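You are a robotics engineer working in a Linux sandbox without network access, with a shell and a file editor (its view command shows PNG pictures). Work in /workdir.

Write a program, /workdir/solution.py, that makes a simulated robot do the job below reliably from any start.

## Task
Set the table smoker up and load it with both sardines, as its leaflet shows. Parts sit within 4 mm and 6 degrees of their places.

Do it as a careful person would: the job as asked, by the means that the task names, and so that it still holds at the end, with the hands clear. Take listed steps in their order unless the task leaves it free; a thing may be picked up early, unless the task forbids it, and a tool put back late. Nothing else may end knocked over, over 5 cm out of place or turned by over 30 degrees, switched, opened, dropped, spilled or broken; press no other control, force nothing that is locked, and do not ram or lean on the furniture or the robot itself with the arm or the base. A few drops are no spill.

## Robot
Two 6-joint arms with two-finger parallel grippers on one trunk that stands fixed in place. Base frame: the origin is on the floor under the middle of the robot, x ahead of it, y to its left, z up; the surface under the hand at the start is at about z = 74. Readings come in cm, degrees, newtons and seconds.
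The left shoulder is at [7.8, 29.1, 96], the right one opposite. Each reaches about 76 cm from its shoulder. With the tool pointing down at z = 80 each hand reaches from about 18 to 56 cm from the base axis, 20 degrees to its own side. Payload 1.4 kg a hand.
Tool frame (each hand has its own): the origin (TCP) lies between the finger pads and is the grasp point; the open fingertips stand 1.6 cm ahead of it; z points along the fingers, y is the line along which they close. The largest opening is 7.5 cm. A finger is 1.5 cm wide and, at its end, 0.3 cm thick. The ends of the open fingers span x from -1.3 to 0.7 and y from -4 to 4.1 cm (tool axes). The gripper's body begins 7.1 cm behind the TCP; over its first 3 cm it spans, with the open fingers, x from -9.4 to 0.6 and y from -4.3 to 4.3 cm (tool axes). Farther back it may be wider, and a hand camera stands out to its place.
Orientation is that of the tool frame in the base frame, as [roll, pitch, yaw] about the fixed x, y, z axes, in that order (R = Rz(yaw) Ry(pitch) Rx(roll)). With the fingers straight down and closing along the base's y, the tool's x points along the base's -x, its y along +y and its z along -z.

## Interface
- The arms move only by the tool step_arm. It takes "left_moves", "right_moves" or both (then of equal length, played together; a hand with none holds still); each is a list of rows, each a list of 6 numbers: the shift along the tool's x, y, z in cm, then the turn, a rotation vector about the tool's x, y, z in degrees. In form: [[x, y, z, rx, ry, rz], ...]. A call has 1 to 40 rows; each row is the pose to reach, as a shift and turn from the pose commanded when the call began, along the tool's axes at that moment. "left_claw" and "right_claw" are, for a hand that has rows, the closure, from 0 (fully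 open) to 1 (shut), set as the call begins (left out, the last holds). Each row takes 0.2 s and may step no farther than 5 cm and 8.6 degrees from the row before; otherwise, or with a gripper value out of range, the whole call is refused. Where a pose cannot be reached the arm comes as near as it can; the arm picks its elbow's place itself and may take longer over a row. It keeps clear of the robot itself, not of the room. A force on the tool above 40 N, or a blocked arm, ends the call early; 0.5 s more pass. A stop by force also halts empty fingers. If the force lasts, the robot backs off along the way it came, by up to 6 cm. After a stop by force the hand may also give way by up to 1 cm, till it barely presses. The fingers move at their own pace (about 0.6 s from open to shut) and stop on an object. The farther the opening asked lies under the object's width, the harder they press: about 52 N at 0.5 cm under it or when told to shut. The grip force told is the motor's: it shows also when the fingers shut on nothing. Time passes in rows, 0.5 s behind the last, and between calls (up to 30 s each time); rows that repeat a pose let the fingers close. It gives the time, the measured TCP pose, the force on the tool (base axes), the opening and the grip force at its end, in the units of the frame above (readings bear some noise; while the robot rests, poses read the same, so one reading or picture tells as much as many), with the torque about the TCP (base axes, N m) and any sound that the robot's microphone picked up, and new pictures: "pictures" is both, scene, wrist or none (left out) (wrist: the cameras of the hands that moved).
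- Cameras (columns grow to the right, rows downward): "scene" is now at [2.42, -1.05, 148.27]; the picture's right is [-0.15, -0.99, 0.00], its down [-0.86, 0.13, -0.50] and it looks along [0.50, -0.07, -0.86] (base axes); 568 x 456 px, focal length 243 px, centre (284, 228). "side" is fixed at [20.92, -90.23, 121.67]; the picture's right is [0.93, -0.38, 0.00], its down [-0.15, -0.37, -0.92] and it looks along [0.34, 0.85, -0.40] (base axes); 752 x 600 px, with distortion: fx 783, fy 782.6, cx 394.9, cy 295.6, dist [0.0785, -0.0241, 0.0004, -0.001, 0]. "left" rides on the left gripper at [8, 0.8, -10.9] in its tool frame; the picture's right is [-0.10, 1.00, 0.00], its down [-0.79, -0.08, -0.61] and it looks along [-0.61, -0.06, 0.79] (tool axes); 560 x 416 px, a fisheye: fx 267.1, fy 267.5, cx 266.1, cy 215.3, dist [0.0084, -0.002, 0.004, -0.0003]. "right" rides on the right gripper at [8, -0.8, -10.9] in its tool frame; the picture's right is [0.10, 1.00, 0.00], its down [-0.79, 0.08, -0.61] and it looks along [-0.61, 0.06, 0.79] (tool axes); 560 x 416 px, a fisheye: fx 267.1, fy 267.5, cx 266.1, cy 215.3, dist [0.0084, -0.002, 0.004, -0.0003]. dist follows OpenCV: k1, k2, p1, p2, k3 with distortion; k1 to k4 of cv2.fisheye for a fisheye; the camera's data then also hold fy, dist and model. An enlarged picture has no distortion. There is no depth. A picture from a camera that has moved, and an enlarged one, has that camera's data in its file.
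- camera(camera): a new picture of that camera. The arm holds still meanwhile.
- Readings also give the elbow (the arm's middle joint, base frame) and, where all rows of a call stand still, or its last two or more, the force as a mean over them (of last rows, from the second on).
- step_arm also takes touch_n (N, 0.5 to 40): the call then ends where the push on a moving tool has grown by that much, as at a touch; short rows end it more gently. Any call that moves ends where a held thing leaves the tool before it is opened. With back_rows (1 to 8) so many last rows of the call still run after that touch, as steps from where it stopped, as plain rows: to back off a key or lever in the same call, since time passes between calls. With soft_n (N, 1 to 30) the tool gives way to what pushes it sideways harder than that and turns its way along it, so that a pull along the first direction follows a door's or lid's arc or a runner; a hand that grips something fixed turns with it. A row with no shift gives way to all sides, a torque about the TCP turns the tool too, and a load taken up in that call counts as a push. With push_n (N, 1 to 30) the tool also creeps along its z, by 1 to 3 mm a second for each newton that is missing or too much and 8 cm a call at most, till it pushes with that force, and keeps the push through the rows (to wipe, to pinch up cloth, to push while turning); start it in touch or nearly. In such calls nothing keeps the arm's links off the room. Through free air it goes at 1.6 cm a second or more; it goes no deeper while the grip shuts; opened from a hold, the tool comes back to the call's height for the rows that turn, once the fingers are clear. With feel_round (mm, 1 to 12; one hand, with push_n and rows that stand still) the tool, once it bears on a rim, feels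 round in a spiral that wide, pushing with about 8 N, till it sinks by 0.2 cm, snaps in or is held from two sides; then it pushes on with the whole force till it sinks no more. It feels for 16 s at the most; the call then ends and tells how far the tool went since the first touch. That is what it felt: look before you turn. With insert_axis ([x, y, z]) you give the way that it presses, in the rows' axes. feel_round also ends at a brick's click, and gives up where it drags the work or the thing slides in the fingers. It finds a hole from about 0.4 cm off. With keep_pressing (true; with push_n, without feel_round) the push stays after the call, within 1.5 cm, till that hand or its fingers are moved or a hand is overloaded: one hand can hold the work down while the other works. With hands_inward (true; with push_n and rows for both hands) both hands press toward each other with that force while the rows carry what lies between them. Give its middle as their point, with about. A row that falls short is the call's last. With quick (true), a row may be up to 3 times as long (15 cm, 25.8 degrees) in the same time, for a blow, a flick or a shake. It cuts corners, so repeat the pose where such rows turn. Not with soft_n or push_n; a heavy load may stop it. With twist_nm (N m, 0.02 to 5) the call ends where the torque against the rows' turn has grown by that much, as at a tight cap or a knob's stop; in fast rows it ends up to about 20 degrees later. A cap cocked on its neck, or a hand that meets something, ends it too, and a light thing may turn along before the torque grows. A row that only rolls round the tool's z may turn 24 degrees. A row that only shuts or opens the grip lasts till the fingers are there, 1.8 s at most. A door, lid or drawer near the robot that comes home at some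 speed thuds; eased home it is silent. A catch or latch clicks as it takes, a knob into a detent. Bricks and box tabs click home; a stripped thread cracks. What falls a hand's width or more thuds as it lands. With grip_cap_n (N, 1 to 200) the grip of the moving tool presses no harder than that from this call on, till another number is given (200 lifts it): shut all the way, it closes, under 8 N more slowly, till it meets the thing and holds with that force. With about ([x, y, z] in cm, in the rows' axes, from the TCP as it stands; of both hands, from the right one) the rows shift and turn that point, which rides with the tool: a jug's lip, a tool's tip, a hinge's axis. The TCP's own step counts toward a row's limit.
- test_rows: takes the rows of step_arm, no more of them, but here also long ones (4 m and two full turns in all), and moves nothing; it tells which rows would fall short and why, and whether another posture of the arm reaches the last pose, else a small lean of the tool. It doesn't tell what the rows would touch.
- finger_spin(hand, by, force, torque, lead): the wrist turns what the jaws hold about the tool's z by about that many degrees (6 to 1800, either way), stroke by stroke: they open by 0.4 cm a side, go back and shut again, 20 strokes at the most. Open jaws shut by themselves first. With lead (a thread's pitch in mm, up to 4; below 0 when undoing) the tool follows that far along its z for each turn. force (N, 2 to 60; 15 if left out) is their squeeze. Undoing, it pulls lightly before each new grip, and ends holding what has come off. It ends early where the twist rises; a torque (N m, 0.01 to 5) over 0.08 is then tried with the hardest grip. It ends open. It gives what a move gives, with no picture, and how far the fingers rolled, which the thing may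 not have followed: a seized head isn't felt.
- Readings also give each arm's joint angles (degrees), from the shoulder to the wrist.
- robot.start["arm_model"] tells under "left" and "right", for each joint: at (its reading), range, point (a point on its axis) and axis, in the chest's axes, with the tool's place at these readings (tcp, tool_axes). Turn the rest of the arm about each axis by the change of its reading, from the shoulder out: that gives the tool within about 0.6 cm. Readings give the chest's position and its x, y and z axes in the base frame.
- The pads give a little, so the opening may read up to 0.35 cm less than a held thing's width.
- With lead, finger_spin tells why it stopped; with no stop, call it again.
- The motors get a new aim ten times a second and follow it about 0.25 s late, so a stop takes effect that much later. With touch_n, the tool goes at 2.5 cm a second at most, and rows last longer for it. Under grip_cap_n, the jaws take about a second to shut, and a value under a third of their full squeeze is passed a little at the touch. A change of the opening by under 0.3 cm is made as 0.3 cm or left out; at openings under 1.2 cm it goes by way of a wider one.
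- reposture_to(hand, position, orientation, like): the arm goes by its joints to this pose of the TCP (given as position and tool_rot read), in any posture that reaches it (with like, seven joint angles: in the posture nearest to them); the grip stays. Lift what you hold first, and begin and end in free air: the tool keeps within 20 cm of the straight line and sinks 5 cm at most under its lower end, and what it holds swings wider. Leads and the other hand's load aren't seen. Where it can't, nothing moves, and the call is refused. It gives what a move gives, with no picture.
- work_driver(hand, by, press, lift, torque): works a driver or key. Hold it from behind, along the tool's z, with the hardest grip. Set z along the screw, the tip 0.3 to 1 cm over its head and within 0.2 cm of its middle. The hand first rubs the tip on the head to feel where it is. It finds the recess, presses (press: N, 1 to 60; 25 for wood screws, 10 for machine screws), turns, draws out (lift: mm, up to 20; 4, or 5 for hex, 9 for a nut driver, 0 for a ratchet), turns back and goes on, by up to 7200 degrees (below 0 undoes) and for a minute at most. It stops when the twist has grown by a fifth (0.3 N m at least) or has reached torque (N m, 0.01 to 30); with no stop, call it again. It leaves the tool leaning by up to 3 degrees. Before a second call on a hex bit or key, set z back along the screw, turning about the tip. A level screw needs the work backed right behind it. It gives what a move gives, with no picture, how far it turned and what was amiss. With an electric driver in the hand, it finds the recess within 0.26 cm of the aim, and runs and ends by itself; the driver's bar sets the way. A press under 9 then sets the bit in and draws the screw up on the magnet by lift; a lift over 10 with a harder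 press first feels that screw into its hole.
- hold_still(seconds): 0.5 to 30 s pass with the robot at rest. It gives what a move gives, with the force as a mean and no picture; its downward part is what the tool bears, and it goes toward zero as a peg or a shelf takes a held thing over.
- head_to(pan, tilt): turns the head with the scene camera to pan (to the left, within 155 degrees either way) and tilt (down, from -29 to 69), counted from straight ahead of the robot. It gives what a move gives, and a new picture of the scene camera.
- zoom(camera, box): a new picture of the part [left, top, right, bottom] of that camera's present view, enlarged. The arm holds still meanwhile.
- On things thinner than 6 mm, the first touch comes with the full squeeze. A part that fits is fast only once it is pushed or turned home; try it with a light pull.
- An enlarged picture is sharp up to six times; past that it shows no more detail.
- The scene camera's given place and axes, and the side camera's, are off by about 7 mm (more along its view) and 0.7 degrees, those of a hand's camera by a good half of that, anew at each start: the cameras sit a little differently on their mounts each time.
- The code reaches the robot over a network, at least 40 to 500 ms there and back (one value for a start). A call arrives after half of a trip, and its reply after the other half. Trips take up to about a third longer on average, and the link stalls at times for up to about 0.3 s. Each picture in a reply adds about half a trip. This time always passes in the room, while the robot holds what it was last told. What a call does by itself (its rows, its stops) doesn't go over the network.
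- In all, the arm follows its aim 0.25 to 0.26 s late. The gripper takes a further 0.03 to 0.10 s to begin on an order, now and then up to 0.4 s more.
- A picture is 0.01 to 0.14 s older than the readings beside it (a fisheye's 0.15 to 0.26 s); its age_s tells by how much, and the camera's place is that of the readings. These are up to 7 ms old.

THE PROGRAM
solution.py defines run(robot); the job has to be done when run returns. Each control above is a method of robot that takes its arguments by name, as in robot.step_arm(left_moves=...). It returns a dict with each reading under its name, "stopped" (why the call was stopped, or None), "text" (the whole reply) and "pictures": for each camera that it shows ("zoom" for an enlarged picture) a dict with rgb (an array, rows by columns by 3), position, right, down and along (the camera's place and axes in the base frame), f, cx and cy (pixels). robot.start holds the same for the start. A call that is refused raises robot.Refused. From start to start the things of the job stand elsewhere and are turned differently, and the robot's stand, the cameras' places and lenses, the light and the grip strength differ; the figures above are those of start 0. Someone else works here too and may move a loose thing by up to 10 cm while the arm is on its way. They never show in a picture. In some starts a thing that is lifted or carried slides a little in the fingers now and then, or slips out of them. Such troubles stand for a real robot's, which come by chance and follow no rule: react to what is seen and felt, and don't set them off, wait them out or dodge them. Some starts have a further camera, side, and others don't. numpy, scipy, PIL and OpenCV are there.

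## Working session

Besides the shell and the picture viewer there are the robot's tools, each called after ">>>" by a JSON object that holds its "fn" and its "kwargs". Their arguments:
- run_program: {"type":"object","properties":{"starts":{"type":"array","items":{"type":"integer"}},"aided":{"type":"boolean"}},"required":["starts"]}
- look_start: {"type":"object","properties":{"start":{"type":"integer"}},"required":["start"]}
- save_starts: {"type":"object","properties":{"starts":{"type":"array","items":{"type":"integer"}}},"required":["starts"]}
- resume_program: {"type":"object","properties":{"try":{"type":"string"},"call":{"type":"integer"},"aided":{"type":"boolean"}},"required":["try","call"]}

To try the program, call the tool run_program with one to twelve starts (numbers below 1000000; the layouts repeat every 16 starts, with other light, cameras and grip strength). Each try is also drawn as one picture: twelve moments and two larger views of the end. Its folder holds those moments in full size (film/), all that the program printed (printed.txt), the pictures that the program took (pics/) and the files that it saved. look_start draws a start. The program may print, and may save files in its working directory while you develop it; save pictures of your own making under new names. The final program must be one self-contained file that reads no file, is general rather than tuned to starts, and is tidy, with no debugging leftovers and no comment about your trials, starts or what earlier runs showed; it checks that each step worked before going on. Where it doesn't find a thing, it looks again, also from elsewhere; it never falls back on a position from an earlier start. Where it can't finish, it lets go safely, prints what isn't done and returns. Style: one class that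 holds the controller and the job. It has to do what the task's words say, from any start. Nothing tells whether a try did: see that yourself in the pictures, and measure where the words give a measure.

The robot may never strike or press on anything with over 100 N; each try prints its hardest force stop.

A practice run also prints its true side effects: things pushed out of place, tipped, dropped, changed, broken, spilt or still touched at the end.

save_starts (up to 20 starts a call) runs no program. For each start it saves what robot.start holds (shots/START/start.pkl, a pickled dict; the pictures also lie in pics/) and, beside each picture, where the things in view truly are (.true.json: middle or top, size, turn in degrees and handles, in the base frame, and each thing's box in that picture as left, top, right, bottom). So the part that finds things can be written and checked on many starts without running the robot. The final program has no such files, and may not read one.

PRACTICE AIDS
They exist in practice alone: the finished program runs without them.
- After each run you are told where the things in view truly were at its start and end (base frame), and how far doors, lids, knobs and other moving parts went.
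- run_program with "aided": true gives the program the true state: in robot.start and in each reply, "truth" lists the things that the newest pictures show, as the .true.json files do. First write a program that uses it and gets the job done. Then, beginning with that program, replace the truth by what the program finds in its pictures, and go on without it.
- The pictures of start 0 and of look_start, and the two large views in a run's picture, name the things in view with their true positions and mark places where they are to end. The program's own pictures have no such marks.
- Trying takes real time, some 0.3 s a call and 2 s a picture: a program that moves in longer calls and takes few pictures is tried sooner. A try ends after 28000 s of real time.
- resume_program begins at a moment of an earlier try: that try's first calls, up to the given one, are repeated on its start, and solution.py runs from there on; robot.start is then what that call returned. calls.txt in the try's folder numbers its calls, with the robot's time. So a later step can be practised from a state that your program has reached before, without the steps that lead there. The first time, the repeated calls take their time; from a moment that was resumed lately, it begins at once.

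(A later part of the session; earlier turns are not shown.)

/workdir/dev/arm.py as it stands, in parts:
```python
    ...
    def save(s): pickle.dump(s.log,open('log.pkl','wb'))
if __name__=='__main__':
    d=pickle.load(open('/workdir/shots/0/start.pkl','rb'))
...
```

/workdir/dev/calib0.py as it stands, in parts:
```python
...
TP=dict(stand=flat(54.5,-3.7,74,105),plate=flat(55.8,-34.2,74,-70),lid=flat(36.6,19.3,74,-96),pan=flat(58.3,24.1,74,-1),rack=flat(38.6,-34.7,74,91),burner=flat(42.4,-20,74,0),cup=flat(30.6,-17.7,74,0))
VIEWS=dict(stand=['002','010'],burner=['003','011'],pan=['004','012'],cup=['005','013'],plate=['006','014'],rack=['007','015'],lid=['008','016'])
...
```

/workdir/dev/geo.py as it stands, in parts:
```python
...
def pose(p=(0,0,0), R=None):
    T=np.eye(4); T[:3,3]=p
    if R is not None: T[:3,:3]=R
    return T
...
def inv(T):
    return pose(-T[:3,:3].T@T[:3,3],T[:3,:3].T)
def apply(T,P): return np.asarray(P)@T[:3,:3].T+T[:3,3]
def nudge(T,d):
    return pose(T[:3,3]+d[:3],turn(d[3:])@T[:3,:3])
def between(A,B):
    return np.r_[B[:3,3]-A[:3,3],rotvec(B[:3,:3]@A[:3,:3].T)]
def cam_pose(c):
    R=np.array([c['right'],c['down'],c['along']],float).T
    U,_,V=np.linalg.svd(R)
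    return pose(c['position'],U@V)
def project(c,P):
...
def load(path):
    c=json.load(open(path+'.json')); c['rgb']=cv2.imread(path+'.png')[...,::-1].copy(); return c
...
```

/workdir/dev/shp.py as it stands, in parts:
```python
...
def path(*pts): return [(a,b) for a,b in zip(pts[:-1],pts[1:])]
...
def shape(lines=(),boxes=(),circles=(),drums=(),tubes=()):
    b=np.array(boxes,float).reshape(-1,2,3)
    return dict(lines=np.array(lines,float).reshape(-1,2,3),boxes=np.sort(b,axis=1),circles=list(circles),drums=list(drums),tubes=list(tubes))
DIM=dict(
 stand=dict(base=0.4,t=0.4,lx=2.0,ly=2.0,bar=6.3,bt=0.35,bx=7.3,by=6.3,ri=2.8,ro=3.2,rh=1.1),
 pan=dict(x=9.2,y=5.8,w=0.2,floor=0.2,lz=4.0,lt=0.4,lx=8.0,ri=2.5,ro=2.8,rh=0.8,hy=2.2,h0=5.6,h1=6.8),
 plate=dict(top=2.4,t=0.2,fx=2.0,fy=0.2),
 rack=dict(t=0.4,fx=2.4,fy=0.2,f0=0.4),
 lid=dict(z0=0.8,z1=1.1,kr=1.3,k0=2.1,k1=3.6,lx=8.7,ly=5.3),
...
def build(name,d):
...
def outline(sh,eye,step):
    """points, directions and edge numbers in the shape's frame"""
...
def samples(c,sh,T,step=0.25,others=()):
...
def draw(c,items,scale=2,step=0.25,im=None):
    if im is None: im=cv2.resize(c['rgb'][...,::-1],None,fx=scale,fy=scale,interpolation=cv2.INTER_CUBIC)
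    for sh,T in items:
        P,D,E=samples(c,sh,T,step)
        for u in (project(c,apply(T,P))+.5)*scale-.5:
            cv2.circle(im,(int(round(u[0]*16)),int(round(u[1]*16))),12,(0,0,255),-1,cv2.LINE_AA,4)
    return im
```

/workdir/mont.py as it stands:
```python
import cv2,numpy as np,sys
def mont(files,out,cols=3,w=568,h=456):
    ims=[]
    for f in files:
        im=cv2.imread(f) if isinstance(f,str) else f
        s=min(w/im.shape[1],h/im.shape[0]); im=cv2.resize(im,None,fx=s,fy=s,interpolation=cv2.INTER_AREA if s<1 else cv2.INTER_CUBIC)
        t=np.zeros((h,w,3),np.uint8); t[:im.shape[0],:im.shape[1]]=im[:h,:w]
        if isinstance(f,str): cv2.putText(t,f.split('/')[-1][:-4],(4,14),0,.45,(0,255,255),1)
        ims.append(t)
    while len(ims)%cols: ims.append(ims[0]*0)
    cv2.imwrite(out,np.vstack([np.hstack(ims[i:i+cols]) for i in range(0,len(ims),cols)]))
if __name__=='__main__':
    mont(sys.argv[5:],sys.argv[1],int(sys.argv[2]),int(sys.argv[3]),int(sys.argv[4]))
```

>>> {"fn": "run_program", "kwargs": {"starts": [0], "aided": true}}

```text
start 0: the program ran to its end; ended at 167 s after 120 calls; force stops 0; side effects: none; picture: runs/003_start0/film.png
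truly, at the start (base frame, cm): smoker stand middle [54.5, -3.7, 77.7], turned 105.0 degrees; spirit burner middle [42.4, -20.0, 75.8], turned -109.0 degrees; smoke pan middle [58.3, 24.1, 77.9], turned -1.0 degrees; wood chip cup middle [30.6, -17.7, 75.0], turned -75.0 degrees; drip plate middle [55.8, -34.2, 75.7], turned -70.0 degrees; wire rack middle [38.6, -34.7, 75.5], turned 91.0 degrees; sardine middle [34.7, -3.1, 75.2], turned -87.0 degrees; sardine middle [40.3, -2.8, 75.2], turned -87.0 degrees; smoker lid middle [36.6, 19.3, 75.9], turned -96.0 degrees; sardine tray middle [37.5, -2.9, 74.4], turned -87.0 degrees
truly, at the end (base frame, cm): smoker stand middle [54.5, -3.7, 77.7], turned 105.0 degrees; spirit burner middle [42.4, -20.0, 75.8], turned -109.0 degrees; smoke pan middle [58.3, 24.1, 77.9], turned -1.0 degrees; wood chip cup middle [30.6, -17.7, 75.0], turned -75.0 degrees; drip plate middle [55.8, -34.2, 75.7], turned -70.0 degrees; wire rack middle [38.6, -34.7, 75.5], turned 91.0 degrees; sardine middle [34.7, -3.1, 75.2], turned -87.0 degrees; sardine middle [40.3, -2.8, 75.2], turned -87.0 degrees; smoker lid middle [36.6, 19.3, 75.9], turned -96.0 degrees; sardine tray middle [37.5, -2.9, 74.4], turned -87.0 degrees; wall clamp middle [37.4, -53.3, 76.5], turned 0.0 degrees; end wall middle [42.2, -54.0, 78.5], turned -90.0 degrees; table smoker leaflet middle [78.9, -7.6, 87.3], turned -85.0 degrees; long wall middle [47.0, -58.5, 78.5], turned -90.0 degrees; wall clamp middle [37.4, -63.7, 76.5], turned 0.0 degrees; end wall middle [42.2, -63.0, 78.5], turned -90.0 degrees
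 -2.2]
step 3 -1 [-0.01  0.09  0.  ] [-0.6 -0.   0.1] [-2.1, 0.6, -2.0]
step 4 1 [ 0.08  0.02 -0.1 ] [-0.1  0.2 -0.1] [-4.2, -0.2, -2.3]
step 4 1 [-0.12 -0.   -0.34] [-0.  -0.1 -0.1] [-6.9, -2.0, -2.6]
step 4 1 [ 0.05 -0.01 -0.14] [-0.   0.1  0. ] [-5.4, -1.2, -0.8]
step 4 1 [-0.05  0.02 -0.29] [-0.   0.1  0. ] [-8.5, -1.4, -2.0]
step 4 -1 [ 0.03  0.   -0.03] [0.  0.1 0.1] [-5.8, -0.9, -1.4]
step 4 -1 [-0.01 -0.    0.01] [-0.1 -0.1 -0. ] [-2.5, 0.7, 0.2]
step 4 -1 [ 0.   -0.01 -0.  ] [0. 0. 0.] [0.1, 0.3, 0.8]
step 4 -1 [-0.19 -0.02  0.12] [ 0.  -0.5 -0. ] [3.8, 1.5, 2.2]
step 4 -1 [0.07 0.02 0.36] [-0.1 -0.   0. ] [5.7, 2.5, 1.7]
step 4 -1 [-0.01 -0.01  0.25] [-0.  -0.1 -0. ] [5.6, 2.3, 0.7]
step 5 1 [ 0.04 -0.01  0.14] [ 0.1 -0.1 -0. ] [6.7, 2.0, 0.7]
step 5 1 [0. 0. 0.] [0.  0.1 0.1] [6.6, 2.7, 1.0]
step 5 1 [0.03 0.02 0.03] [-0.1 -0.   0.3] [6.3, 1.6, 0.6]
step 5 1 [-0.02  0.02  0.03] [ 0.  -0.1  0.5] [7.0, 3.4, 1.1]
step 5 -1 [ 0.06 -0.    0.07] [0.  0.1 0.1] [7.6, 3.5, 0.2]
step 5 -1 [ 0.   -0.01 -0.01] [-0.   0.1 -0.1] [4.9, 1.9, -0.1]
step 5 -1 [-0.01 -0.01 -0.  ] [-0.  -0.1 -0.2] [5.4, 1.8, 0.4]
step 5 -1 [ 0.02 -0.02 -0.  ] [-0.   0.  -0.2] [5.5, 2.5, 0.0]
step 5 -1 [-0.01 -0.01 -0.  ] [-0.   0.  -0.6] [4.4, 1.9, 0.0]
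step 5 -1 [ 0.01 -0.02 -0.01] [-0.   0.  -0.5] [4.8, 1.3, 0.7]
park right err [ 1.11 -0.26 -0.23] [ 0.9 -1.5  0.2] F [4.1, -0.5, 2.0] None []
[-7. 64. 14. 92.  1. -7. 52.]
pan left err [-0.1   0.24  0.99] [-0.6 -1.2 -0.6] F [-5.6, 1.8, -2.0] None []
[-7. 43. 63. 54.  2. -7. 47.]
pan left err [-0.32  0.18 -1.69] [ 0.6  2.7 -0.2] F [9.3, -0.7, 0.4] None []
[ -9.  51.  44.  75. -12.  50.  50.]
pan left err [0.14 0.1  1.42] [ 0.3 -2.7  1.7] F [-9.8, 2.0, -2.9] None []
[ -8.  45.  56.  70.  23. -66.  48.]
pan left err [ 0.   -0.96 -0.12] [-0.9  0.4 -2.3] F [-8.0, 0.8, -2.5] None []
[-17.  26.  91.  63.   0. -17.  40.]
lid left err [ 0.29  0.3  -1.02] [1.6 1.  2.2] F [6.7, -2.0, 0.3] None []
[-21.  20. 113.  40.  -7.  48.  33.]
lid left err [-0.09  0.15  0.17] [-0.1  0.5  0.3] F [5.7, -1.6, -1.0] None []
[-22.   3. 143.  -1.   7. -10.  22.]
lid left err [ 0.06 -0.25  0.15] [-0.7  0.  -2.2] F [5.5, 0.0, -2.2] None []
[-32.  67.  14.  84.  -2.   7.  52.]
stand left err [1.37 0.01 1.69] [-3.  -6.1  2.9] F [-3.5, 2.1, -1.1] None ["row 10 (row 10: the arm can't take that pose from this posture; short by 0.5 cm and 1.0 degrees)"]
[-29.  53.  47.  63. -18.  44.  49.]
stand left err [-2.08  0.48 -2.09] [ 3.6  5.8 -1.1] F [8.4, -5.0, 0.7] None []
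```

```bash
cd /workdir; ls runs/003_start0; grep -v '^\[' runs/003_start0/printed.txt | head -62 | cut -c1-130; ls runs/003_start0/pics | grep png | tr '\n' ' '
```

```text
calls.txt
film
film.png
log.pkl
pics
printed.txt
solution.py
park left err [ 0.13 -0.25  0.18] [ 0.3 -0.2  0.7] F [1.3, -1.8, 2.3] None []
grip right err [-0.4   0.08  0.5 ] [0.3 0.4 0.8] F [-4.0, -1.2, 0.4] None []
grip right err [0.1  0.23 0.08] [ 0.3 -0.3  0.1] F [-3.7, -1.3, 1.3] None []
grip right err [ 0.26 -0.41 -1.09] [-0.6  1.2 -1.7] F [6.5, 2.8, 0.1] None []
grip right err [ 0.09 -0.06  0.03] [ 0.1 -0.3  0.1] F [6.9, 2.7, 0.0] None []
open right err [-0.03  0.41  0.78] [ 0.6 -1.7  1.7] F [-1.5, -1.6, -0.1] None []
stand right err [-1.56 -1.79 -0.63] [ 1.1  0.  -5.7] F [-2.7, -2.0, 0.6] None ['row 6 (row 6: joint 4 at its end (1 is at the shou
stand right err [-1.38 -0.42 -1.87] [-3.3  4.1  0.8] F [5.2, 3.6, -0.8] None []
stand right err [ 0.61 -0.1   2.12] [ 2.3 -2.4  0.8] F [-7.4, -5.2, -2.1] None []
plate right err [-0.34 -0.05  0.18] [-1.4 -0.4 -1. ] F [-9.5, 1.5, -3.1] None []
plate right err [-0.12  0.26  0.02] [-0.4  0.4  0.5] F [-10.1, 1.3, -1.3] None []
plate right err [ 0.02 -0.32 -0.38] [1.5 0.4 0.3] F [-5.8, -1.1, -0.7] None []
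rack right err [ 0.31  0.49 -0.51] [-1.   0.5 -0.4] F [7.1, 0.9, -0.2] None []
rack right err [-0.39 -0.19  0.14] [-0.   0.8 -0.1] F [5.5, 0.7, 0.1] None []
rack right err [0.33 0.39 0.25] [ 0.9 -1.5  1.4] F [2.1, -0.1, -0.8] None []
burner right err [ 0.04 -0.4   0.36] [ 0.5 -0.5 -2.1] F [-6.9, -1.9, 0.0] None []
burner right err [-0.01 -0.47 -0.78] [-1.5  2.2 -0.1] F [6.0, 1.3, -1.4] None []
cup right err [-0.13  0.17  0.26] [ 1.3 -1.8  1.2] F [-4.7, -3.2, -1.0] None []
fish right err [ 0.03 -0.01  0.37] [ 0.4 -0.1  0. ] F [-7.0, -6.6, -0.4] None []
fish right err [ 0.04 -0.64 -1.31] [-2.7  1.3 -1. ] F [4.4, 3.2, -0.9] None []
base right err [-0.18  0.7  -0.81] [1.7 0.6 2. ] F [-0.3, -0.1, -1.9] None []
step 0 1 [ 0.03  0.01 -0.02] [-0.   0.1  0.1] [-0.2, 0.5, -2.6]
step 0 1 [-0.06 -0.   -0.26] [-0.  -0.5 -0. ] [5.0, 2.0, -0.2]
step 0 1 [ 0.02  0.01 -0.05] [ 0.  -0.   0.2] [3.8, 2.3, -0.9]
step 0 1 [ 0.   -0.01 -0.  ] [0. 0. 0.] [5.1, 1.5, -1.1]
step 0 -1 [0.01 0.   0.02] [ 0.  -0.   0.1] [2.6, 2.0, -0.8]
step 0 -1 [-0.    0.   -0.01] [0. 0. 0.] [2.0, 0.7, -0.8]
step 0 -1 [-0.01 -0.   -0.01] [0. 0. 0.] [1.6, 0.7, -1.6]
step 0 -1 [ 0.01 -0.01 -0.01] [-0.   0.1  0. ] [-1.8, -0.7, -2.5]
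step 0 -1 [ 0.05  0.   -0.02] [0.  0.1 0. ] [-3.1, -0.6, -2.5]
step 0 -1 [-0.27 -0.03 -0.29] [-0.  -0.5 -0. ] [-4.3, -1.0, -2.5]
step 1 1 [ 0.02 -0.   -0.01] [-0.   0.1  0. ] [-4.0, -0.2, -2.7]
step 1 1 [-0.01  0.04 -0.01] [ 0.  -0.   0.1] [-3.2, -0.4, -2.5]
step 1 1 [-0.01  0.11 -0.01] [ 0.  -0.   0.1] [-2.8, -0.5, -1.8]
step 1 1 [-0.    0.01 -0.01] [ 0.  -0.1  0.1] [-3.5, -1.2, -1.3]
step 1 -1 [-0.01 -0.   -0.  ] [0. 0. 0.] [-2.8, -1.4, -1.7]
step 1 -1 [-0.01  0.01 -0.01] [0. 0. 0.] [-2.2, -0.6, -1.1]
step 1 -1 [ 0.   -0.06 -0.01] [0.1 0.  0. ] [-3.5, -0.5, -2.1]
step 1 -1 [ 0.01 -0.08  0.01] [ 0.  -0.   0.1] [-1.7, -0.6, -1.3]
step 1 -1 [-0.01 -0.01 -0.01] [ 0.  -0.1 -0. ] [-3.2, 0.9, -2.2]
step 1 -1 [-0.02 -0.06 -0.  ] [ 0.  -0.   0.1] [-1.9, -0.2, -0.4]
step 2 1 [-0.   -0.04 -0.01] [0. 0. 0.] [-1.9, -0.3, -1.8]
step 2 1 [-0.01 -0.    0.  ] [ 0.  -0.   0.1] [-2.8, -0.7, -1.0]
step 2 1 [-0.01 -0.01 -0.  ] [0. 0. 0.] [-2.1, 0.4, -1.6]
step 2 1 [-0.    0.01  0.  ] [0. 0. 0.] [-2.3, 1.4, -0.1]
step 2 -1 [-0.01 -0.01 -0.  ] [0. 0. 0.] [-2.1, 0.6, -1.4]
step 2 -1 [-0.    0.   -0.01] [0. 0. 0.] [-1.5, 0.4, -0.9]
step 2 -1 [-0.    0.   -0.01] [0. 0. 0.] [-1.5, -1.4, -1.5]
step 2 -1 [-0.01 -0.01 -0.01] [0. 0. 0.] [-1.7, -0.9, -1.3]
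step 2 -1 [ 0.01  0.   -0.01] [0. 0. 0.] [-1.8, -0.8, -1.9]
step 2 -1 [ 0.04 -0.   -0.02] [0.  0.1 0. ] [-3.8, -1.6, -1.6]
step 3 1 [-0.   -0.04  0.01] [ 0.2 -0.   0. ] [-1.4, -0.9, -1.8]
step 3 1 [ 0.02 -0.06 -0.02] [ 0.3  0.  -0. ] [-1.7, -1.0, -2.2]
step 3 1 [ 0.01 -0.11 -0.02] [ 0.8  0.1 -0.2] [-1.7, -0.6, -2.1]
step 3 1 [-0.02 -0.06 -0.  ] [ 0.4 -0.   0.1] [-2.1, -1.1, -1.2]
step 3 -1 [-0.01 -0.03 -0.01] [ 0.  -0.1  0.1] [0.0, -0.5, -1.6]
step 3 -1 [ 0.03 -0.1  -0.  ] [-0.1  0.1  0.1] [-3.0, -0.1, -2.3]
step 3 -1 [-0.01 -0.04  0.  ] [-0.1 -0.1  0.1] [-1.0, 1.0, -1.3]
step 3 -1 [-0.01  0.07 -0.01] [-0.5 -0.   0.1] [-2.0, -0.8, -2.1]
step 3 -1 [-0.    0.01 -0.02] [-0.2  0.   0. ] [-2.5, -1.1, -2.2]
step 3 -1 [-0.01  0.09  0.  ] [-0.6 -0.   0.1] [-2.1, 0.6, -2.0]
step 4 1 [ 0.08  0.02 -0.1 ] [-0.1  0.2 -0.1] [-4.2, -0.2, -2.3]
000_left.png 000_right.png 000_scene.png 000_side.png 002_right.png 004_zoom.png 005_zoom.png 006_right.png 007_zoom.png 008_right.png 010_zoom.png 011_zoom.png 012_right.png 013_zoom.png 016_right.png 017_zoom.png 018_right.png 020_zoom.png 021_right.png 022_zoom.png 023_right.png 025_zoom.png 026_right.png 027_zoom.png 028_right.png 030_zoom.png 031_right.png 032_zoom.png 033_right.png 035_zoom.png 036_right.png 038_zoom.png 039_right.png 040_zoom.png 041_right.png 043_zoom.png 044_right.png 045_zoom.png 046_right.png 048_zoom.png 049_right.png 050_zoom.png 123_left.png 125_zoom.png 126_left.png 127_zoom.png 128_left.png 129_zoom.png 130_left.png 132_zoom.png 133_left.png 134_zoom.png 135_left.png 137_zoom.png 138_left.png 139_zoom.png 140_left.png 141_zoom.png 142_left.png 144_zoom.png 
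```

```bash
cd /workdir; P=runs/003_start0/pics; python3 mont.py v/a.png 3 560 440 $P/004_zoom.png $P/005_zoom.png $P/007_zoom.png $P/010_zoom.png $P/011_zoom.png $P/013_zoom.png $P/002_right.png $P/006_right.png $P/018_right.png
```

```text
(no output)
```

View /workdir/v/a.png

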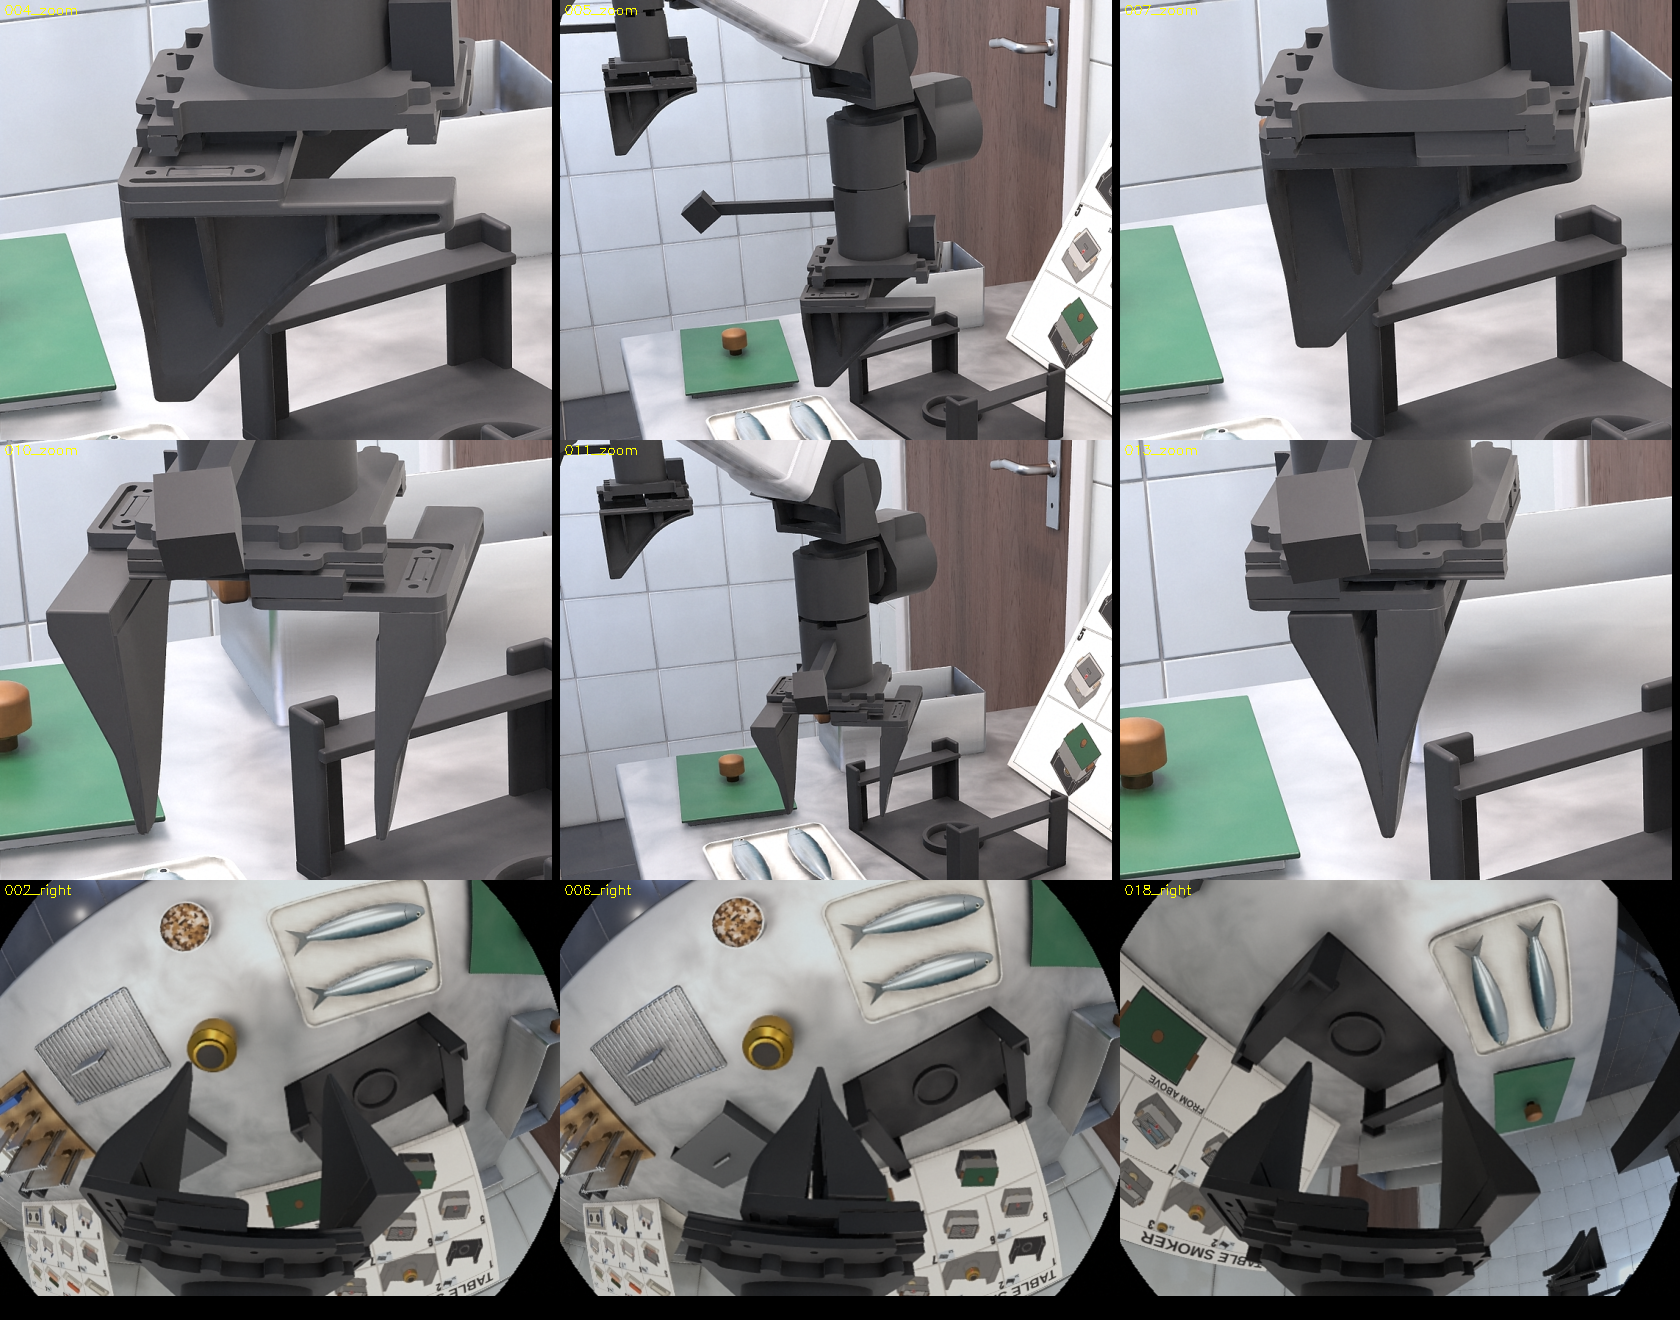

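```bash
cd /workdir/dev; cat > fit.py <<'E'
from shp import *
BINS=12
def edges(c):
    """adds gradient tensor and, per direction, the distance to the nearest edge"""
    if 'tensor' in c: return c
    L=cv2.GaussianBlur(np.log(c['rgb'].astype(np.float32)+30),(0,0),0.9)
    gx=cv2.Scharr(L,-1,1,0)/32; gy=cv2.Scharr(L,-1,0,1)/32
    t=np.dstack([(gx*gx).mean(2),(gx*gy).mean(2),(gy*gy).mean(2)])
    a=0.5*np.arctan2(2*t[...,1],t[...,0]-t[...,2]); m=np.sqrt(np.hypot(2*t[...,1],t[...,0]-t[...,2]))
    c['noise']=max(0.008,3*float(np.percentile(m[m>0],40)))
    h,w=m.shape; X,Y=np.meshgrid(np.arange(w,dtype=np.float32),np.arange(h,dtype=np.float32))
    ridge=m>c['noise']
    for s in(-1,1): ridge&=m>=cv2.remap(m,X+s*np.cos(a),Y+s*np.sin(a),cv2.INTER_LINEAR)
    near=[]
    for k in range(BINS):
        on=ridge&(np.cos(2*(a-k*np.pi/BINS))>np.cos(2.2*np.pi/BINS))
        on=on&(cv2.boxFilter(on.astype(np.uint8),-1,(5,5),normalize=False)>=4)
        near.append(np.minimum(cv2.distanceTransform((~on).astype(np.uint8),cv2.DIST_L2,3)*4,255).astype(np.uint8))
    c['tensor']=t; c['near']=np.array(near)
    return c
def linear(c,T,P,D):
    Q=apply(T,P); u=project(c,Q)
    G=np.stack([project(c,Q+e)-u for e in np.eye(3)*1e-3],-1)*1e3
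    t=(G@(D@T[:3,:3].T)[...,None])[...,0]; t/=np.linalg.norm(t,axis=1)[:,None]+1e-9
    J=np.concatenate([G,np.cross((Q-T[:3,3])[:,None],G)],-1)
    return u,np.c_[-t[:,1],t[:,0]],J
def gather(c,members,T,blockers,count):
    Ps,Ds,Es=[],[],[]
    for k,(sh,M) in enumerate(members):
        oth=[(s,T@N,-.02) for j,(s,N) in enumerate(members) if j!=k]+list(blockers)
        P,D,E=samples(c,sh,T@M,0.3,oth)
        Ps.append(apply(M,P)); Ds.append(D@M[:3,:3].T); Es.append(E+1000*k)
    P,D,E=np.vstack(Ps),np.vstack(Ds),np.concatenate(Es)
    if c.get('model')=='fisheye' and len(P):
        Q=apply(T,P); ok=Q[:,2]>0.56*np.linalg.norm(Q,axis=1); P,D,E=P[ok],D[ok],E[ok]
    i=np.linspace(0,len(P)-1,min(count,len(P))).astype(int)
    return P[i],D[i],E[i]
def search(c,members,T0,cov,blockers,rng,count=1500):
    L=np.linalg.cholesky(cov+1e-10*np.eye(6)); z=np.zeros(6); Z=None; sig=None
    h,w=c['rgb'].shape[:2]; near=c['near'].ravel()
    while True:
        T=nudge(T0,L@z)
        P,D,_=gather(c,members,T,blockers,220)
        if len(P)<12: return T
        u,n,J=linear(c,T,P,D); JL=J@L; Jn=np.einsum('ni,nij->nj',n,JL)
        H=Jn.T@Jn/len(P)
        if Z is None:
            sig=float(np.clip(np.sqrt(np.trace(H))/3,1.5,9)); Z=rng.standard_normal((2*count,6))*1.3; Z[0]=0
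        else:
            S=np.linalg.cholesky(np.linalg.inv(np.eye(6)*2+H/sig**2))
            Z=np.vstack([Z,Z[(rng.random(count)**2*len(Z)).astype(int)]+rng.standard_normal((count,6))@S.T*rng.uniform(.3,1.2,(count,1))])
        k=np.round(np.arctan2(n[:,1],n[:,0])/np.pi*BINS).astype(int)%BINS
        x=np.clip(u[:,0]+(Z-z)@JL[:,0].T+.5,0,w-1).astype(int); y=np.clip(u[:,1]+(Z-z)@JL[:,1].T+.5,0,h-1).astype(int)
        gain=1/(1+(np.arange(256)/4/sig)**2)
        s=gain[near[(k*h+y)*w+x]].mean(1)-0.004*(Z*Z).sum(1)
        Z=Z[np.argsort(-s)[:60]]; z=Z[0]
        if sig<1.1: return nudge(T0,L@z)
        sig*=0.72
def peaks(c,u,n,reach):
    r=np.arange(-reach-.5,reach+.6,.5,dtype=np.float32)
    M=(u[:,None]+r[:,None]*n[:,None]).astype(np.float32)
    t=cv2.remap(c['tensor'],M[...,0],M[...,1],cv2.INTER_LINEAR)
    nn=t[...,0]*n[:,:1]**2+2*t[...,1]*n[:,:1]*n[:,1:]+t[...,2]*n[:,1:]**2
    g=np.sqrt(np.maximum(nn-4*(t[...,0]+t[...,2]-nn),0))
    g=cv2.GaussianBlur(g.astype(np.float32),(5,1),0.9)
    a,b,d=g[:,:-2],g[:,1:-1],g[:,2:]
    top=(b>=a)&(b>d)&(b>0.8*c['noise'])
    off=r[1:-1]+0.25*(a-d)/np.minimum(a-2*b+d,-1e-9)
    merit=np.where(top,b/(b+2*c['noise'])/(1+(2*off/reach)**2),0)
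    j=merit.argmax(1); i=np.arange(len(u))
    return np.where(top[i,j],off[i,j],99.),b[i,j]/(b[i,j]+2*c['noise'])
def refine(c,members,T0,T,cov,blockers,count=700):
    prior=np.linalg.inv(cov+1e-10*np.eye(6)); info=np.zeros((6,6)); pull=np.zeros(6); share=0.; P=[]
    for it,reach in enumerate((3,3,2.5,2.5,2,2)):
        if it in(0,3): P,D,E=gather(c,members,T,blockers,count)
        if len(P)<12: return dict(T=T,share=0.,info=info*0,pull=pull*0,n=len(P))
        u,n,J=linear(c,T,P,D); Jn=np.einsum('ni,nij->nj',n,J)
        off,st=peaks(c,u,n,reach)
        var=0.3**2+(0.03*np.linalg.norm(Jn[:,:3],axis=1))**2
        _,which,size=np.unique(E,return_inverse=True,return_counts=True)
        w=(off<50)*st/var/(1+off**2/(4*var))**2/(2+size[which]/4)
        d=between(T0,T)
        info=(Jn*w[:,None]).T@Jn; pull=(Jn*w[:,None]).T@(np.where(off<50,off,0)+Jn@d)
        T=nudge(T0,np.linalg.solve(info+prior,pull))
        share=float(np.mean(np.abs(off)<1.5))
    return dict(T=T,share=share,info=info,pull=pull,n=len(P),off=off,u=u,E=E)
def fit(c,members,T0,cov,blockers=(),rng=np.random.default_rng(0)):
    edges(c)
    return refine(c,members,T0,search(c,members,T0,cov,blockers,rng),cov,blockers)
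def spread(t,deg): return np.diag(np.r_[np.ones(3)*t,np.ones(3)*np.radians(deg)]**2)
def carry(T,pivot):
    """how a nudge about pivot moves T"""
    A=np.eye(6); A[:3,3:]=np.cross(np.eye(3),T[:3,3]-pivot).T
    return A
def gripper(op):
    h=op/2
    b=[((-9.4,-4.3,-9),(1,4.3,-5.5)),((-7.5,-3,-20),(-1.4,3,-7))]
    for s in(-1,1):
        for z0,z1,x0,t in((0,1.6,-2,.7),(-1.5,0,-3.4,1.2),(-3,-1.5,-5,1.9),(-6,-3,-9.4,2.7)):
            b.append(((x0,s*h,z0),(1,s*(h+t),z1)))
    return shape(boxes=b)
E
cat > loc0.py <<'E'
from fit import *
from calib0 import TP
import pickle,sys,time
sys.path.insert(0,'..'); from mont import mont
log=pickle.load(open('/workdir/runs/003_start0/log.pkl','rb'))
O=pose((45,-5,74))
members=[(build(n,DIM[n]),inv(O)@TP[n]) for n in TP]
out=[];ims=[]
for i,r in enumerate(log):
    for h in('left','right'):
        if h in r.get('pictures',{}):
            c=r['pictures'][h]; C=cam_pose(c); Tt=r['T'][h]
            T0=inv(C)@O; tl=inv(C)@Tt
            A=carry(T0,tl[:3,3]); cov=A@spread(.8,3)@A.T
            t=time.time(); f=fit(c,members,T0,cov,[(gripper(r[h+'_opening']),tl,.3)])
            Ct=O@inv(f['T']); Ttrue=Ct@tl
            e=between(Tt,Ttrue)
            print(i,h,r['tag'],'%.2f'%f['share'],f['n'],e[:3].round(2),np.degrees(e[3:]).round(1),'tool',np.degrees(Tt[:3,:3].T@e[3:]).round(1),np.round(r[h+'_joint angles']).astype(int)[[0,1,3,4,5,6]],'%.1f'%(time.time()-t))
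            out.append((i,h,Ct,Ttrue,f['share']))
            ims.append(draw(c,[(s,f['T']@M) for s,M in members],1,.5))
pickle.dump(out,open('loc0.pkl','wb'))
mont(ims[2:20:3],'/workdir/v/a.png',3,560,416)
E
python3 loc0.py
```

```text
0 left start 0.72 700 [-0.2   0.01  0.67] [-0.6 -0.3 -3.4] tool [ 0.6 -0.2  3.4] [28 10 89 80 89 27] 0.7
0 right start 0.82 700 [-0.17  1.14  0.05] [ 1.7 -1.8 -2.3] tool [-1.7 -1.9  2.3] [33 20 84 76 89 33] 0.5
2 right grip 0.73 700 [-0.03  0.89  0.01] [ 1.4 -2.4 -1.9] tool [-2.2 -1.7  1.9] [20 31 86 63 90 41] 0.5
5 right grip 0.78 700 [0.06 1.01 0.14] [ 1.4 -2.  -2. ] tool [-2.  -1.3  2. ] [20 32 86 61 90 41] 0.5
7 right grip 0.85 700 [-0.67  0.36 -0.14] [ 2.  -2.3 -2.6] tool [ 1.3 -2.8  2.5] [ 27  34  86  62  90 -39] 0.5
10 right grip 0.80 700 [-0.65  0.43 -0.08] [ 1.6 -2.  -2.4] tool [ 1.3 -2.3  2.5] [ 28  32  86  61  90 -40] 0.5
13 right stand 0.79 700 [0.76 1.23 1.34] [ 3.6 -4.8 -3.4] tool [-1.6 -5.6  3.6] [26 65 19 86 91 12] 0.5
15 right stand 0.73 700 [-0.83  0.64  0.21] [ 0.9 -1.6 -2.3] tool [ 1.5 -1.6  1.9] [ 24  45  64  60  80 -36] 0.6
17 right stand 0.76 700 [-0.18  0.96  0.02] [ 2.3 -2.3 -2. ] tool [-2.  -2.   2.6] [32 46 58 62 99 40] 0.6
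19 right plate 0.81 700 [-0.22  0.25  0.01] [ 0.9 -2.7 -2. ] tool [ 0.5 -2.8  2. ] [ -4  48  54  64  85 -23] 0.6
21 right plate 0.76 700 [-0.54 -0.19 -0.05] [ 0.1 -2.1 -2.1] tool [ 2.8 -0.5  1.1] [ -8  52  58  70  66 -88] 0.6
23 right plate 0.84 524 [0.54 0.27 0.07] [ 0.3 -2.5 -2.7] tool [-1.5 -1.4  3.1] [-3 44 72 55 99 46] 0.6
25 right rack 0.78 700 [ 0.13  0.39 -0.18] [ 0.3 -2.9 -2.1] tool [-0.3 -2.9  2.1] [-5 27 95 58 91 -4] 0.6
27 right rack 0.80 700 [-0.55 -0.06 -0.23] [ 0.6 -3.  -2.3] tool [ 3.  -1.6  1.8] [ -5  20 112  46  80 -75] 0.6
29 right rack 0.84 677 [0.57 0.1  0.06] [-0.2 -2.9 -2.1] tool [-2.7 -1.3  2. ] [-13  23 105  51  89  56] 0.6
31 right burner 0.83 700 [-0.15  0.65 -0.13] [ 1.3 -2.6 -2.5] tool [-0.9 -2.8  2.5] [14 36 86 57 90  6] 0.6
33 right burner 0.76 700 [-0.4   0.46  0.38] [ 1.9 -2.  -1.9] tool [-0.1 -2.6  2.2] [ 15  16 126  10  88  -5] 0.6
35 right cup 0.78 700 [-0.41  0.89 -0.  ] [ 1.7 -2.2 -2.5] tool [-0.7 -2.7  2.5] [ 26  19 114  44  90   5] 0.6
37 right fish 0.81 700 [-0.42  1.14 -0.14] [ 1.8 -1.6 -2.6] tool [-1.1 -2.1  2.6] [37 48 63 69 90 17] 0.6
39 right fish 0.66 700 [-0.86  0.34 -0.12] [ 1.8 -1.6 -2.7] tool [ 1.9 -1.9  2.4] [ 41  40  84  52  84 -47] 0.6
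103 left pan 0.73 700 [-0.3   0.42  0.74] [-0.4 -0.4 -3.8] tool [ 1.1 -0.4  3.6] [ 6 59 22 88 90  6] 0.5
105 left pan 0.70 700 [-0.49  0.3   0.87] [ 0.5  1.  -3.1] tool [0.4 1.  3.2] [ 7 46 62 55 92  6] 0.6
107 left pan 0.77 700 [-0.09  0.31  0.71] [ 0.  -1.  -3.1] tool [ 0.1 -0.6  3.2] [ 10  47  48  72  80 -48] 0.5
109 left pan 0.77 700 [-0.66 -0.16  0.61] [-0.9  1.5 -3.8] tool [0.8 1.6 3.8] [  9  45  56  69 112  65] 0.6
111 left lid 0.82 700 [-0.12  0.16  0.74] [-0.6 -0.4 -3.2] tool [ 0.5 -0.5  3.2] [16 28 90 63 91 19] 0.7
113 left lid 0.74 700 [0.36 0.04 0.76] [-0.1  0.3 -3.4] tool [0.8 0.1 3.3] [ 21  20 113  41  82 -48] 0.6
115 left lid 0.69 700 [-0.38  0.24  0.56] [ 1.9 -0.5 -3.7] tool [ 0.5 -0.1  4.1] [ 22   3 143  -1  95   8] 0.6
117 left stand 0.79 700 [0.08 1.03 0.29] [-0.2 -1.8 -1.6] tool [-0.3 -1.6  1.8] [32 59 27 73 90 -5] 0.5
119 left stand 0.69 700 [0.01 0.19 0.45] [ 0.1 -1.2 -3.5] tool [0.1 0.1 3.7] [ 29  55  46  68  72 -44] 0.6
```

```bash
cd /workdir/dev; cat > dims.py <<'E'
from fit import *
from calib0 import TP,VIEWS,C as CZ
import pickle,sys,time
sys.path.insert(0,'..'); from mont import mont
log=pickle.load(open('/workdir/runs/003_start0/log.pkl','rb')); loc=pickle.load(open('loc0.pkl','rb')); cams=pickle.load(open('cams0.pkl','rb'))
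DIM['stand'].update(ri=2.65,ro=3.05,bar=6.2,bt=.4,bx=7.2,by=6.2,lx=2.1,ly=1.9); DIM['pan'].update(ri=2.4,ro=2.65,hy=2.0)
np.set_printoptions(linewidth=200,suppress=True)
res={}
for name in sys.argv[1:]:
    views=[(CZ[v],inv(cams[i])@TP[name],[]) for i,v in enumerate(VIEWS[name])]
    for i,h,Ct,Tt,sh in loc:
        if log[i]['tag']==name:
            views.append((log[i+1]['pictures']['zoom'],inv(Ct)@TP[name],[(gripper(7.5),inv(Ct)@Tt,.2)]))
    d=dict(DIM[name]); keys=list(d); I=np.eye(4)
    Ts=[fit(c,[(build(name,d),I)],T,spread(.12,.3),b)['T'] for c,T,b in views]
    d0=np.array([d[k] for k in keys])
    for it,reach in enumerate((8,8,6,6,5,4,4,3,3,3)):
        sh=build(name,d); n=len(keys)+6*len(views); A=np.zeros((n,n)); g=np.zeros(n)
        A[:len(keys),:len(keys)]+=np.eye(len(keys))/.15**2; g[:len(keys)]+=(d0-[d[k] for k in keys])/.15**2
        for v,(c,T0,bl) in enumerate(views):
            T=Ts[v]; eye=inv(T)[:3,3]; step=.2013
            P,D,E=outline(sh,eye,step); Pv,_,_=samples(c,sh,T,step,bl)
            S={tuple(p) for p in Pv}; ok=np.array([tuple(p) in S for p in P])
            u,nn,J=linear(c,T,P[ok],D[ok]); Jn=np.einsum('ni,nij->nj',nn,J)
            JJ=np.zeros((ok.sum(),n)); JJ[:,len(keys)+6*v:len(keys)+6*v+6]=Jn
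            for j,k in enumerate(keys):
                P2=outline(build(name,dict(d,**{k:d[k]+1e-5})),eye,step)[0]
                JJ[:,j]=(((P2-P)[ok]/1e-5@T[:3,:3].T)*Jn[:,:3]).sum(1)
            off,st=peaks(c,u,nn,reach); var=.5**2+(0.04*np.linalg.norm(Jn[:,:3],axis=1))**2
            w=(off<50)*st/var/(1+off**2/(4*var))**2/5; off=np.where(off<50,off,0)
            A+=(JJ*w[:,None]).T@JJ; g+=(JJ*w[:,None]).T@off
            sl=slice(len(keys)+6*v,len(keys)+6*v+6); pr=np.linalg.inv(spread(.12,.35)); A[sl,sl]+=pr; g[sl]-=pr@between(T0,T)
        x=np.linalg.solve(A,g)
        for j,k in enumerate(keys): d[k]+=x[j]
        Ts=[nudge(T,x[len(keys)+6*v:len(keys)+6*v+6]) for v,T in enumerate(Ts)]
    sd=np.sqrt(np.diag(np.linalg.inv(A)))
    print(name,' '.join('%s=%.2f(%.2f)'%(k,d[k],sd[j]) for j,k in enumerate(keys)))
    print('   depth resid',[round(float(between(v[1],T)[2]),2) for v,T in zip(views,Ts)])
    res[name]=[draw(c,[(build(name,d),T)],1.5,.4) for (c,_,b),T in zip(views,Ts)]
    for k,im in enumerate(res[name]): cv2.imwrite(f'/workdir/v/d_{name}{k}.png',im)
E
python3 dims.py stand pan plate rack lid burner cup; cd ..; python3 mont.py v/a.png 3 600 450 v/d_stand3.png v/d_pan3.png v/d_pan5.png v/d_lid3.png v/d_rack3.png v/d_burner3.png
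```

```text
stand base=0.49(0.01) t=0.34(0.01) lx=2.13(0.01) ly=2.12(0.01) bar=6.18(0.01) bt=0.43(0.01) bx=7.24(0.01) by=6.20(0.15) ri=2.70(0.01) ro=3.10(0.01) rh=1.35(0.01)
   depth resid [0.07, 0.54, 0.28, -0.19, 0.17, -0.12, -0.06]
pan x=9.13(0.01) y=5.76(0.01) w=0.10(0.00) floor=0.19(0.02) lz=4.04(0.01) lt=0.30(0.02) lx=7.91(0.01) ri=2.53(0.01) ro=2.60(0.01) rh=0.73(0.02) hy=1.98(0.01) h0=5.34(0.04) h1=6.51(0.02)
   depth resid [0.2, -0.02, 0.05, -0.28, -0.14, -0.11]
plate top=2.49(0.01) t=0.27(0.01) fx=1.98(0.02) fy=0.18(0.01)
   depth resid [0.12, 0.13, 0.04, -0.0, 0.02]
rack t=0.40(0.01) fx=2.44(0.02) fy=0.10(0.01) f0=0.27(0.04)
   depth resid [-0.05, 0.0, -0.12, -0.09, -0.17]
lid z0=0.81(0.04) z1=1.03(0.04) kr=1.38(0.01) k0=2.06(0.04) k1=3.61(0.04) lx=8.46(0.09) ly=5.32(0.06)
   depth resid [0.09, 0.02, -0.07, -0.1, 0.02]
burner h=2.50(0.02) nr=1.65(0.01) n0=3.02(0.03) wr=1.35(0.01)
   depth resid [0.08, 0.01, 0.03, -0.05]
cup ri=2.12(0.01) fill=1.71(0.03)
   depth resid [0.03, -0.0, -0.1]
```

View /workdir/v/a.png

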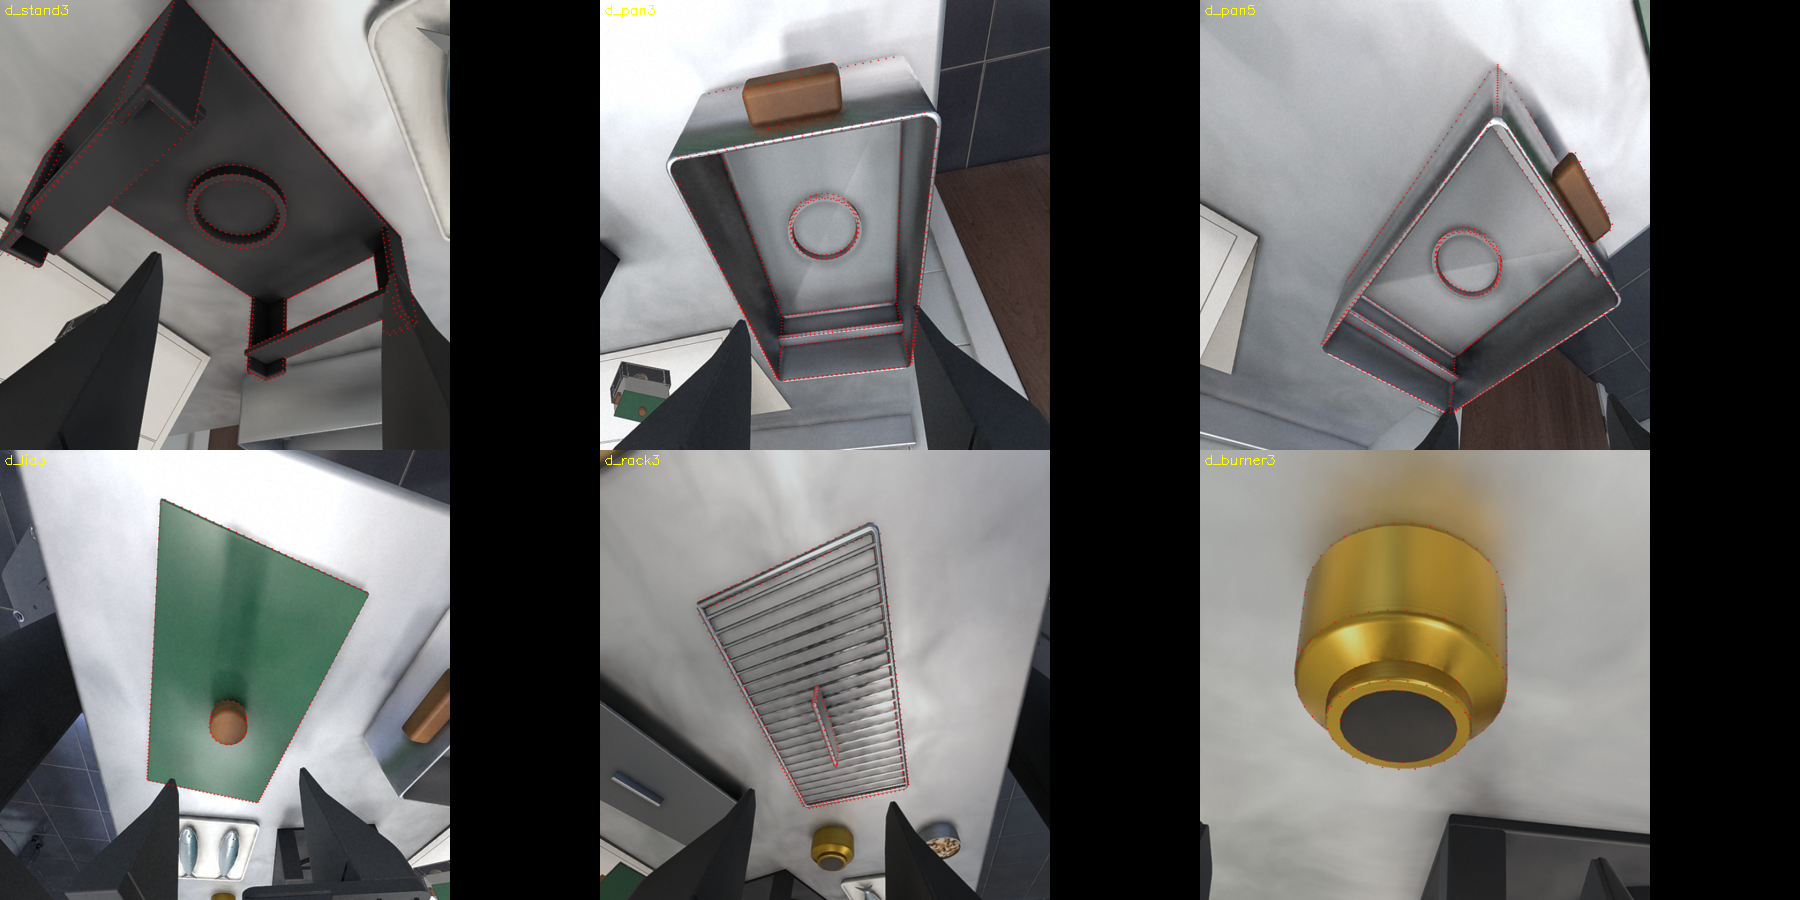

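```bash
cd /workdir/dev; cat > rect.py <<'E'
from fit import *
def rectify(c,T,o,a,b,la,lb,s,grid=.5,gain=1.):
    """picture of the plane o + i*a + j*b (in the frame T), s px per cm"""
    i=la[0]+(np.arange(int((la[1]-la[0])*s))+.5)/s; j=lb[1]-(np.arange(int((lb[1]-lb[0])*s))+.5)/s
    P=np.array(o)+i[None,:,None]*np.array(a)+j[:,None,None]*np.array(b)
    u=project(c,apply(T,P)).astype(np.float32)
    im=cv2.remap(c['rgb'][...,::-1],u[...,0],u[...,1],cv2.INTER_CUBIC)
    im=(255*(im/255.)**(1/gain)).astype(np.uint8); ov=im.copy()
    for v in np.arange(np.ceil(la[0]/grid),la[1]/grid)*grid:
        x=int((v-la[0])*s); cv2.line(ov,(x,0),(x,2000),(0,0,255),1)
        if abs(v-round(v))<1e-6: cv2.putText(im,'%d'%round(v),(x+2,12),0,.45,(0,255,255),1); cv2.putText(ov,'%d'%round(v),(x+2,12),0,.45,(0,255,255),1)
    for v in np.arange(np.ceil(lb[0]/grid),lb[1]/grid)*grid:
        y=int((lb[1]-v)*s); cv2.line(ov,(0,y),(2000,y),(0,0,255),1)
        if abs(v-round(v))<1e-6: cv2.putText(im,'%d'%round(v),(2,y-2),0,.45,(0,255,255),1); cv2.putText(ov,'%d'%round(v),(2,y-2),0,.45,(0,255,255),1)
    return cv2.addWeighted(im,.7,ov,.3,0)
if __name__=='__main__':
    from calib0 import TP,VIEWS,C as CZ
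    import pickle,sys
    sys.path.insert(0,'..'); from mont import mont
    log=pickle.load(open('/workdir/runs/003_start0/log.pkl','rb')); loc={l[0]:l for l in pickle.load(open('loc0.pkl','rb'))}; cams=pickle.load(open('cams0.pkl','rb'))
    DIM['pan'].update(ri=2.4,ro=2.65,hy=2.0,h0=5.4,h1=6.6,lx=7.9,lt=.3)
    I=np.eye(4)
    c=log[106]['pictures']['zoom']; T=fit(c,[(build('pan',DIM['pan']),I)],inv(loc[105][2])@TP['pan'],spread(.1,.3))['T']
    ims=[rectify(c,T,(0,0,7.8),(0,1,0),(1,0,0),(-6.5,6.5),(-11,-5),45),rectify(c,T,(0,0,.75),(0,1,0),(1,0,0),(-3.5,3.5),(-3.2,3.2),70)]
    c=CZ['010']; T=inv(cams[1])@TP['stand']
    ims+=[rectify(c,T,(-9.8,0,0),(0,-1,0),(0,0,1),(-7,7),(-.5,8),42,gain=1.8),rectify(c,T,(0,6.4,0),(-1,0,0),(0,0,1),(3,10.5),(-.5,8),50,gain=1.8)]
    c=CZ['002']; T=inv(cams[0])@TP['stand']
    ims+=[rectify(c,T,(0,0,1.2),(0,1,0),(1,0,0),(-4,4),(-3.5,3.5),62,gain=2)]
    # finger
    c=log[3]['pictures']['zoom']; T=inv(cams[1])@loc[2][3]
    ims+=[rectify(c,T,(0,-3.9,0),(-1,0,0),(0,0,-1),(-2,11),(-2.5,8),42,gain=1.5)]
    mont(ims,'/workdir/v/a.png',3,590,450)
E
python3 rect.py
```

```text
(no output)
```

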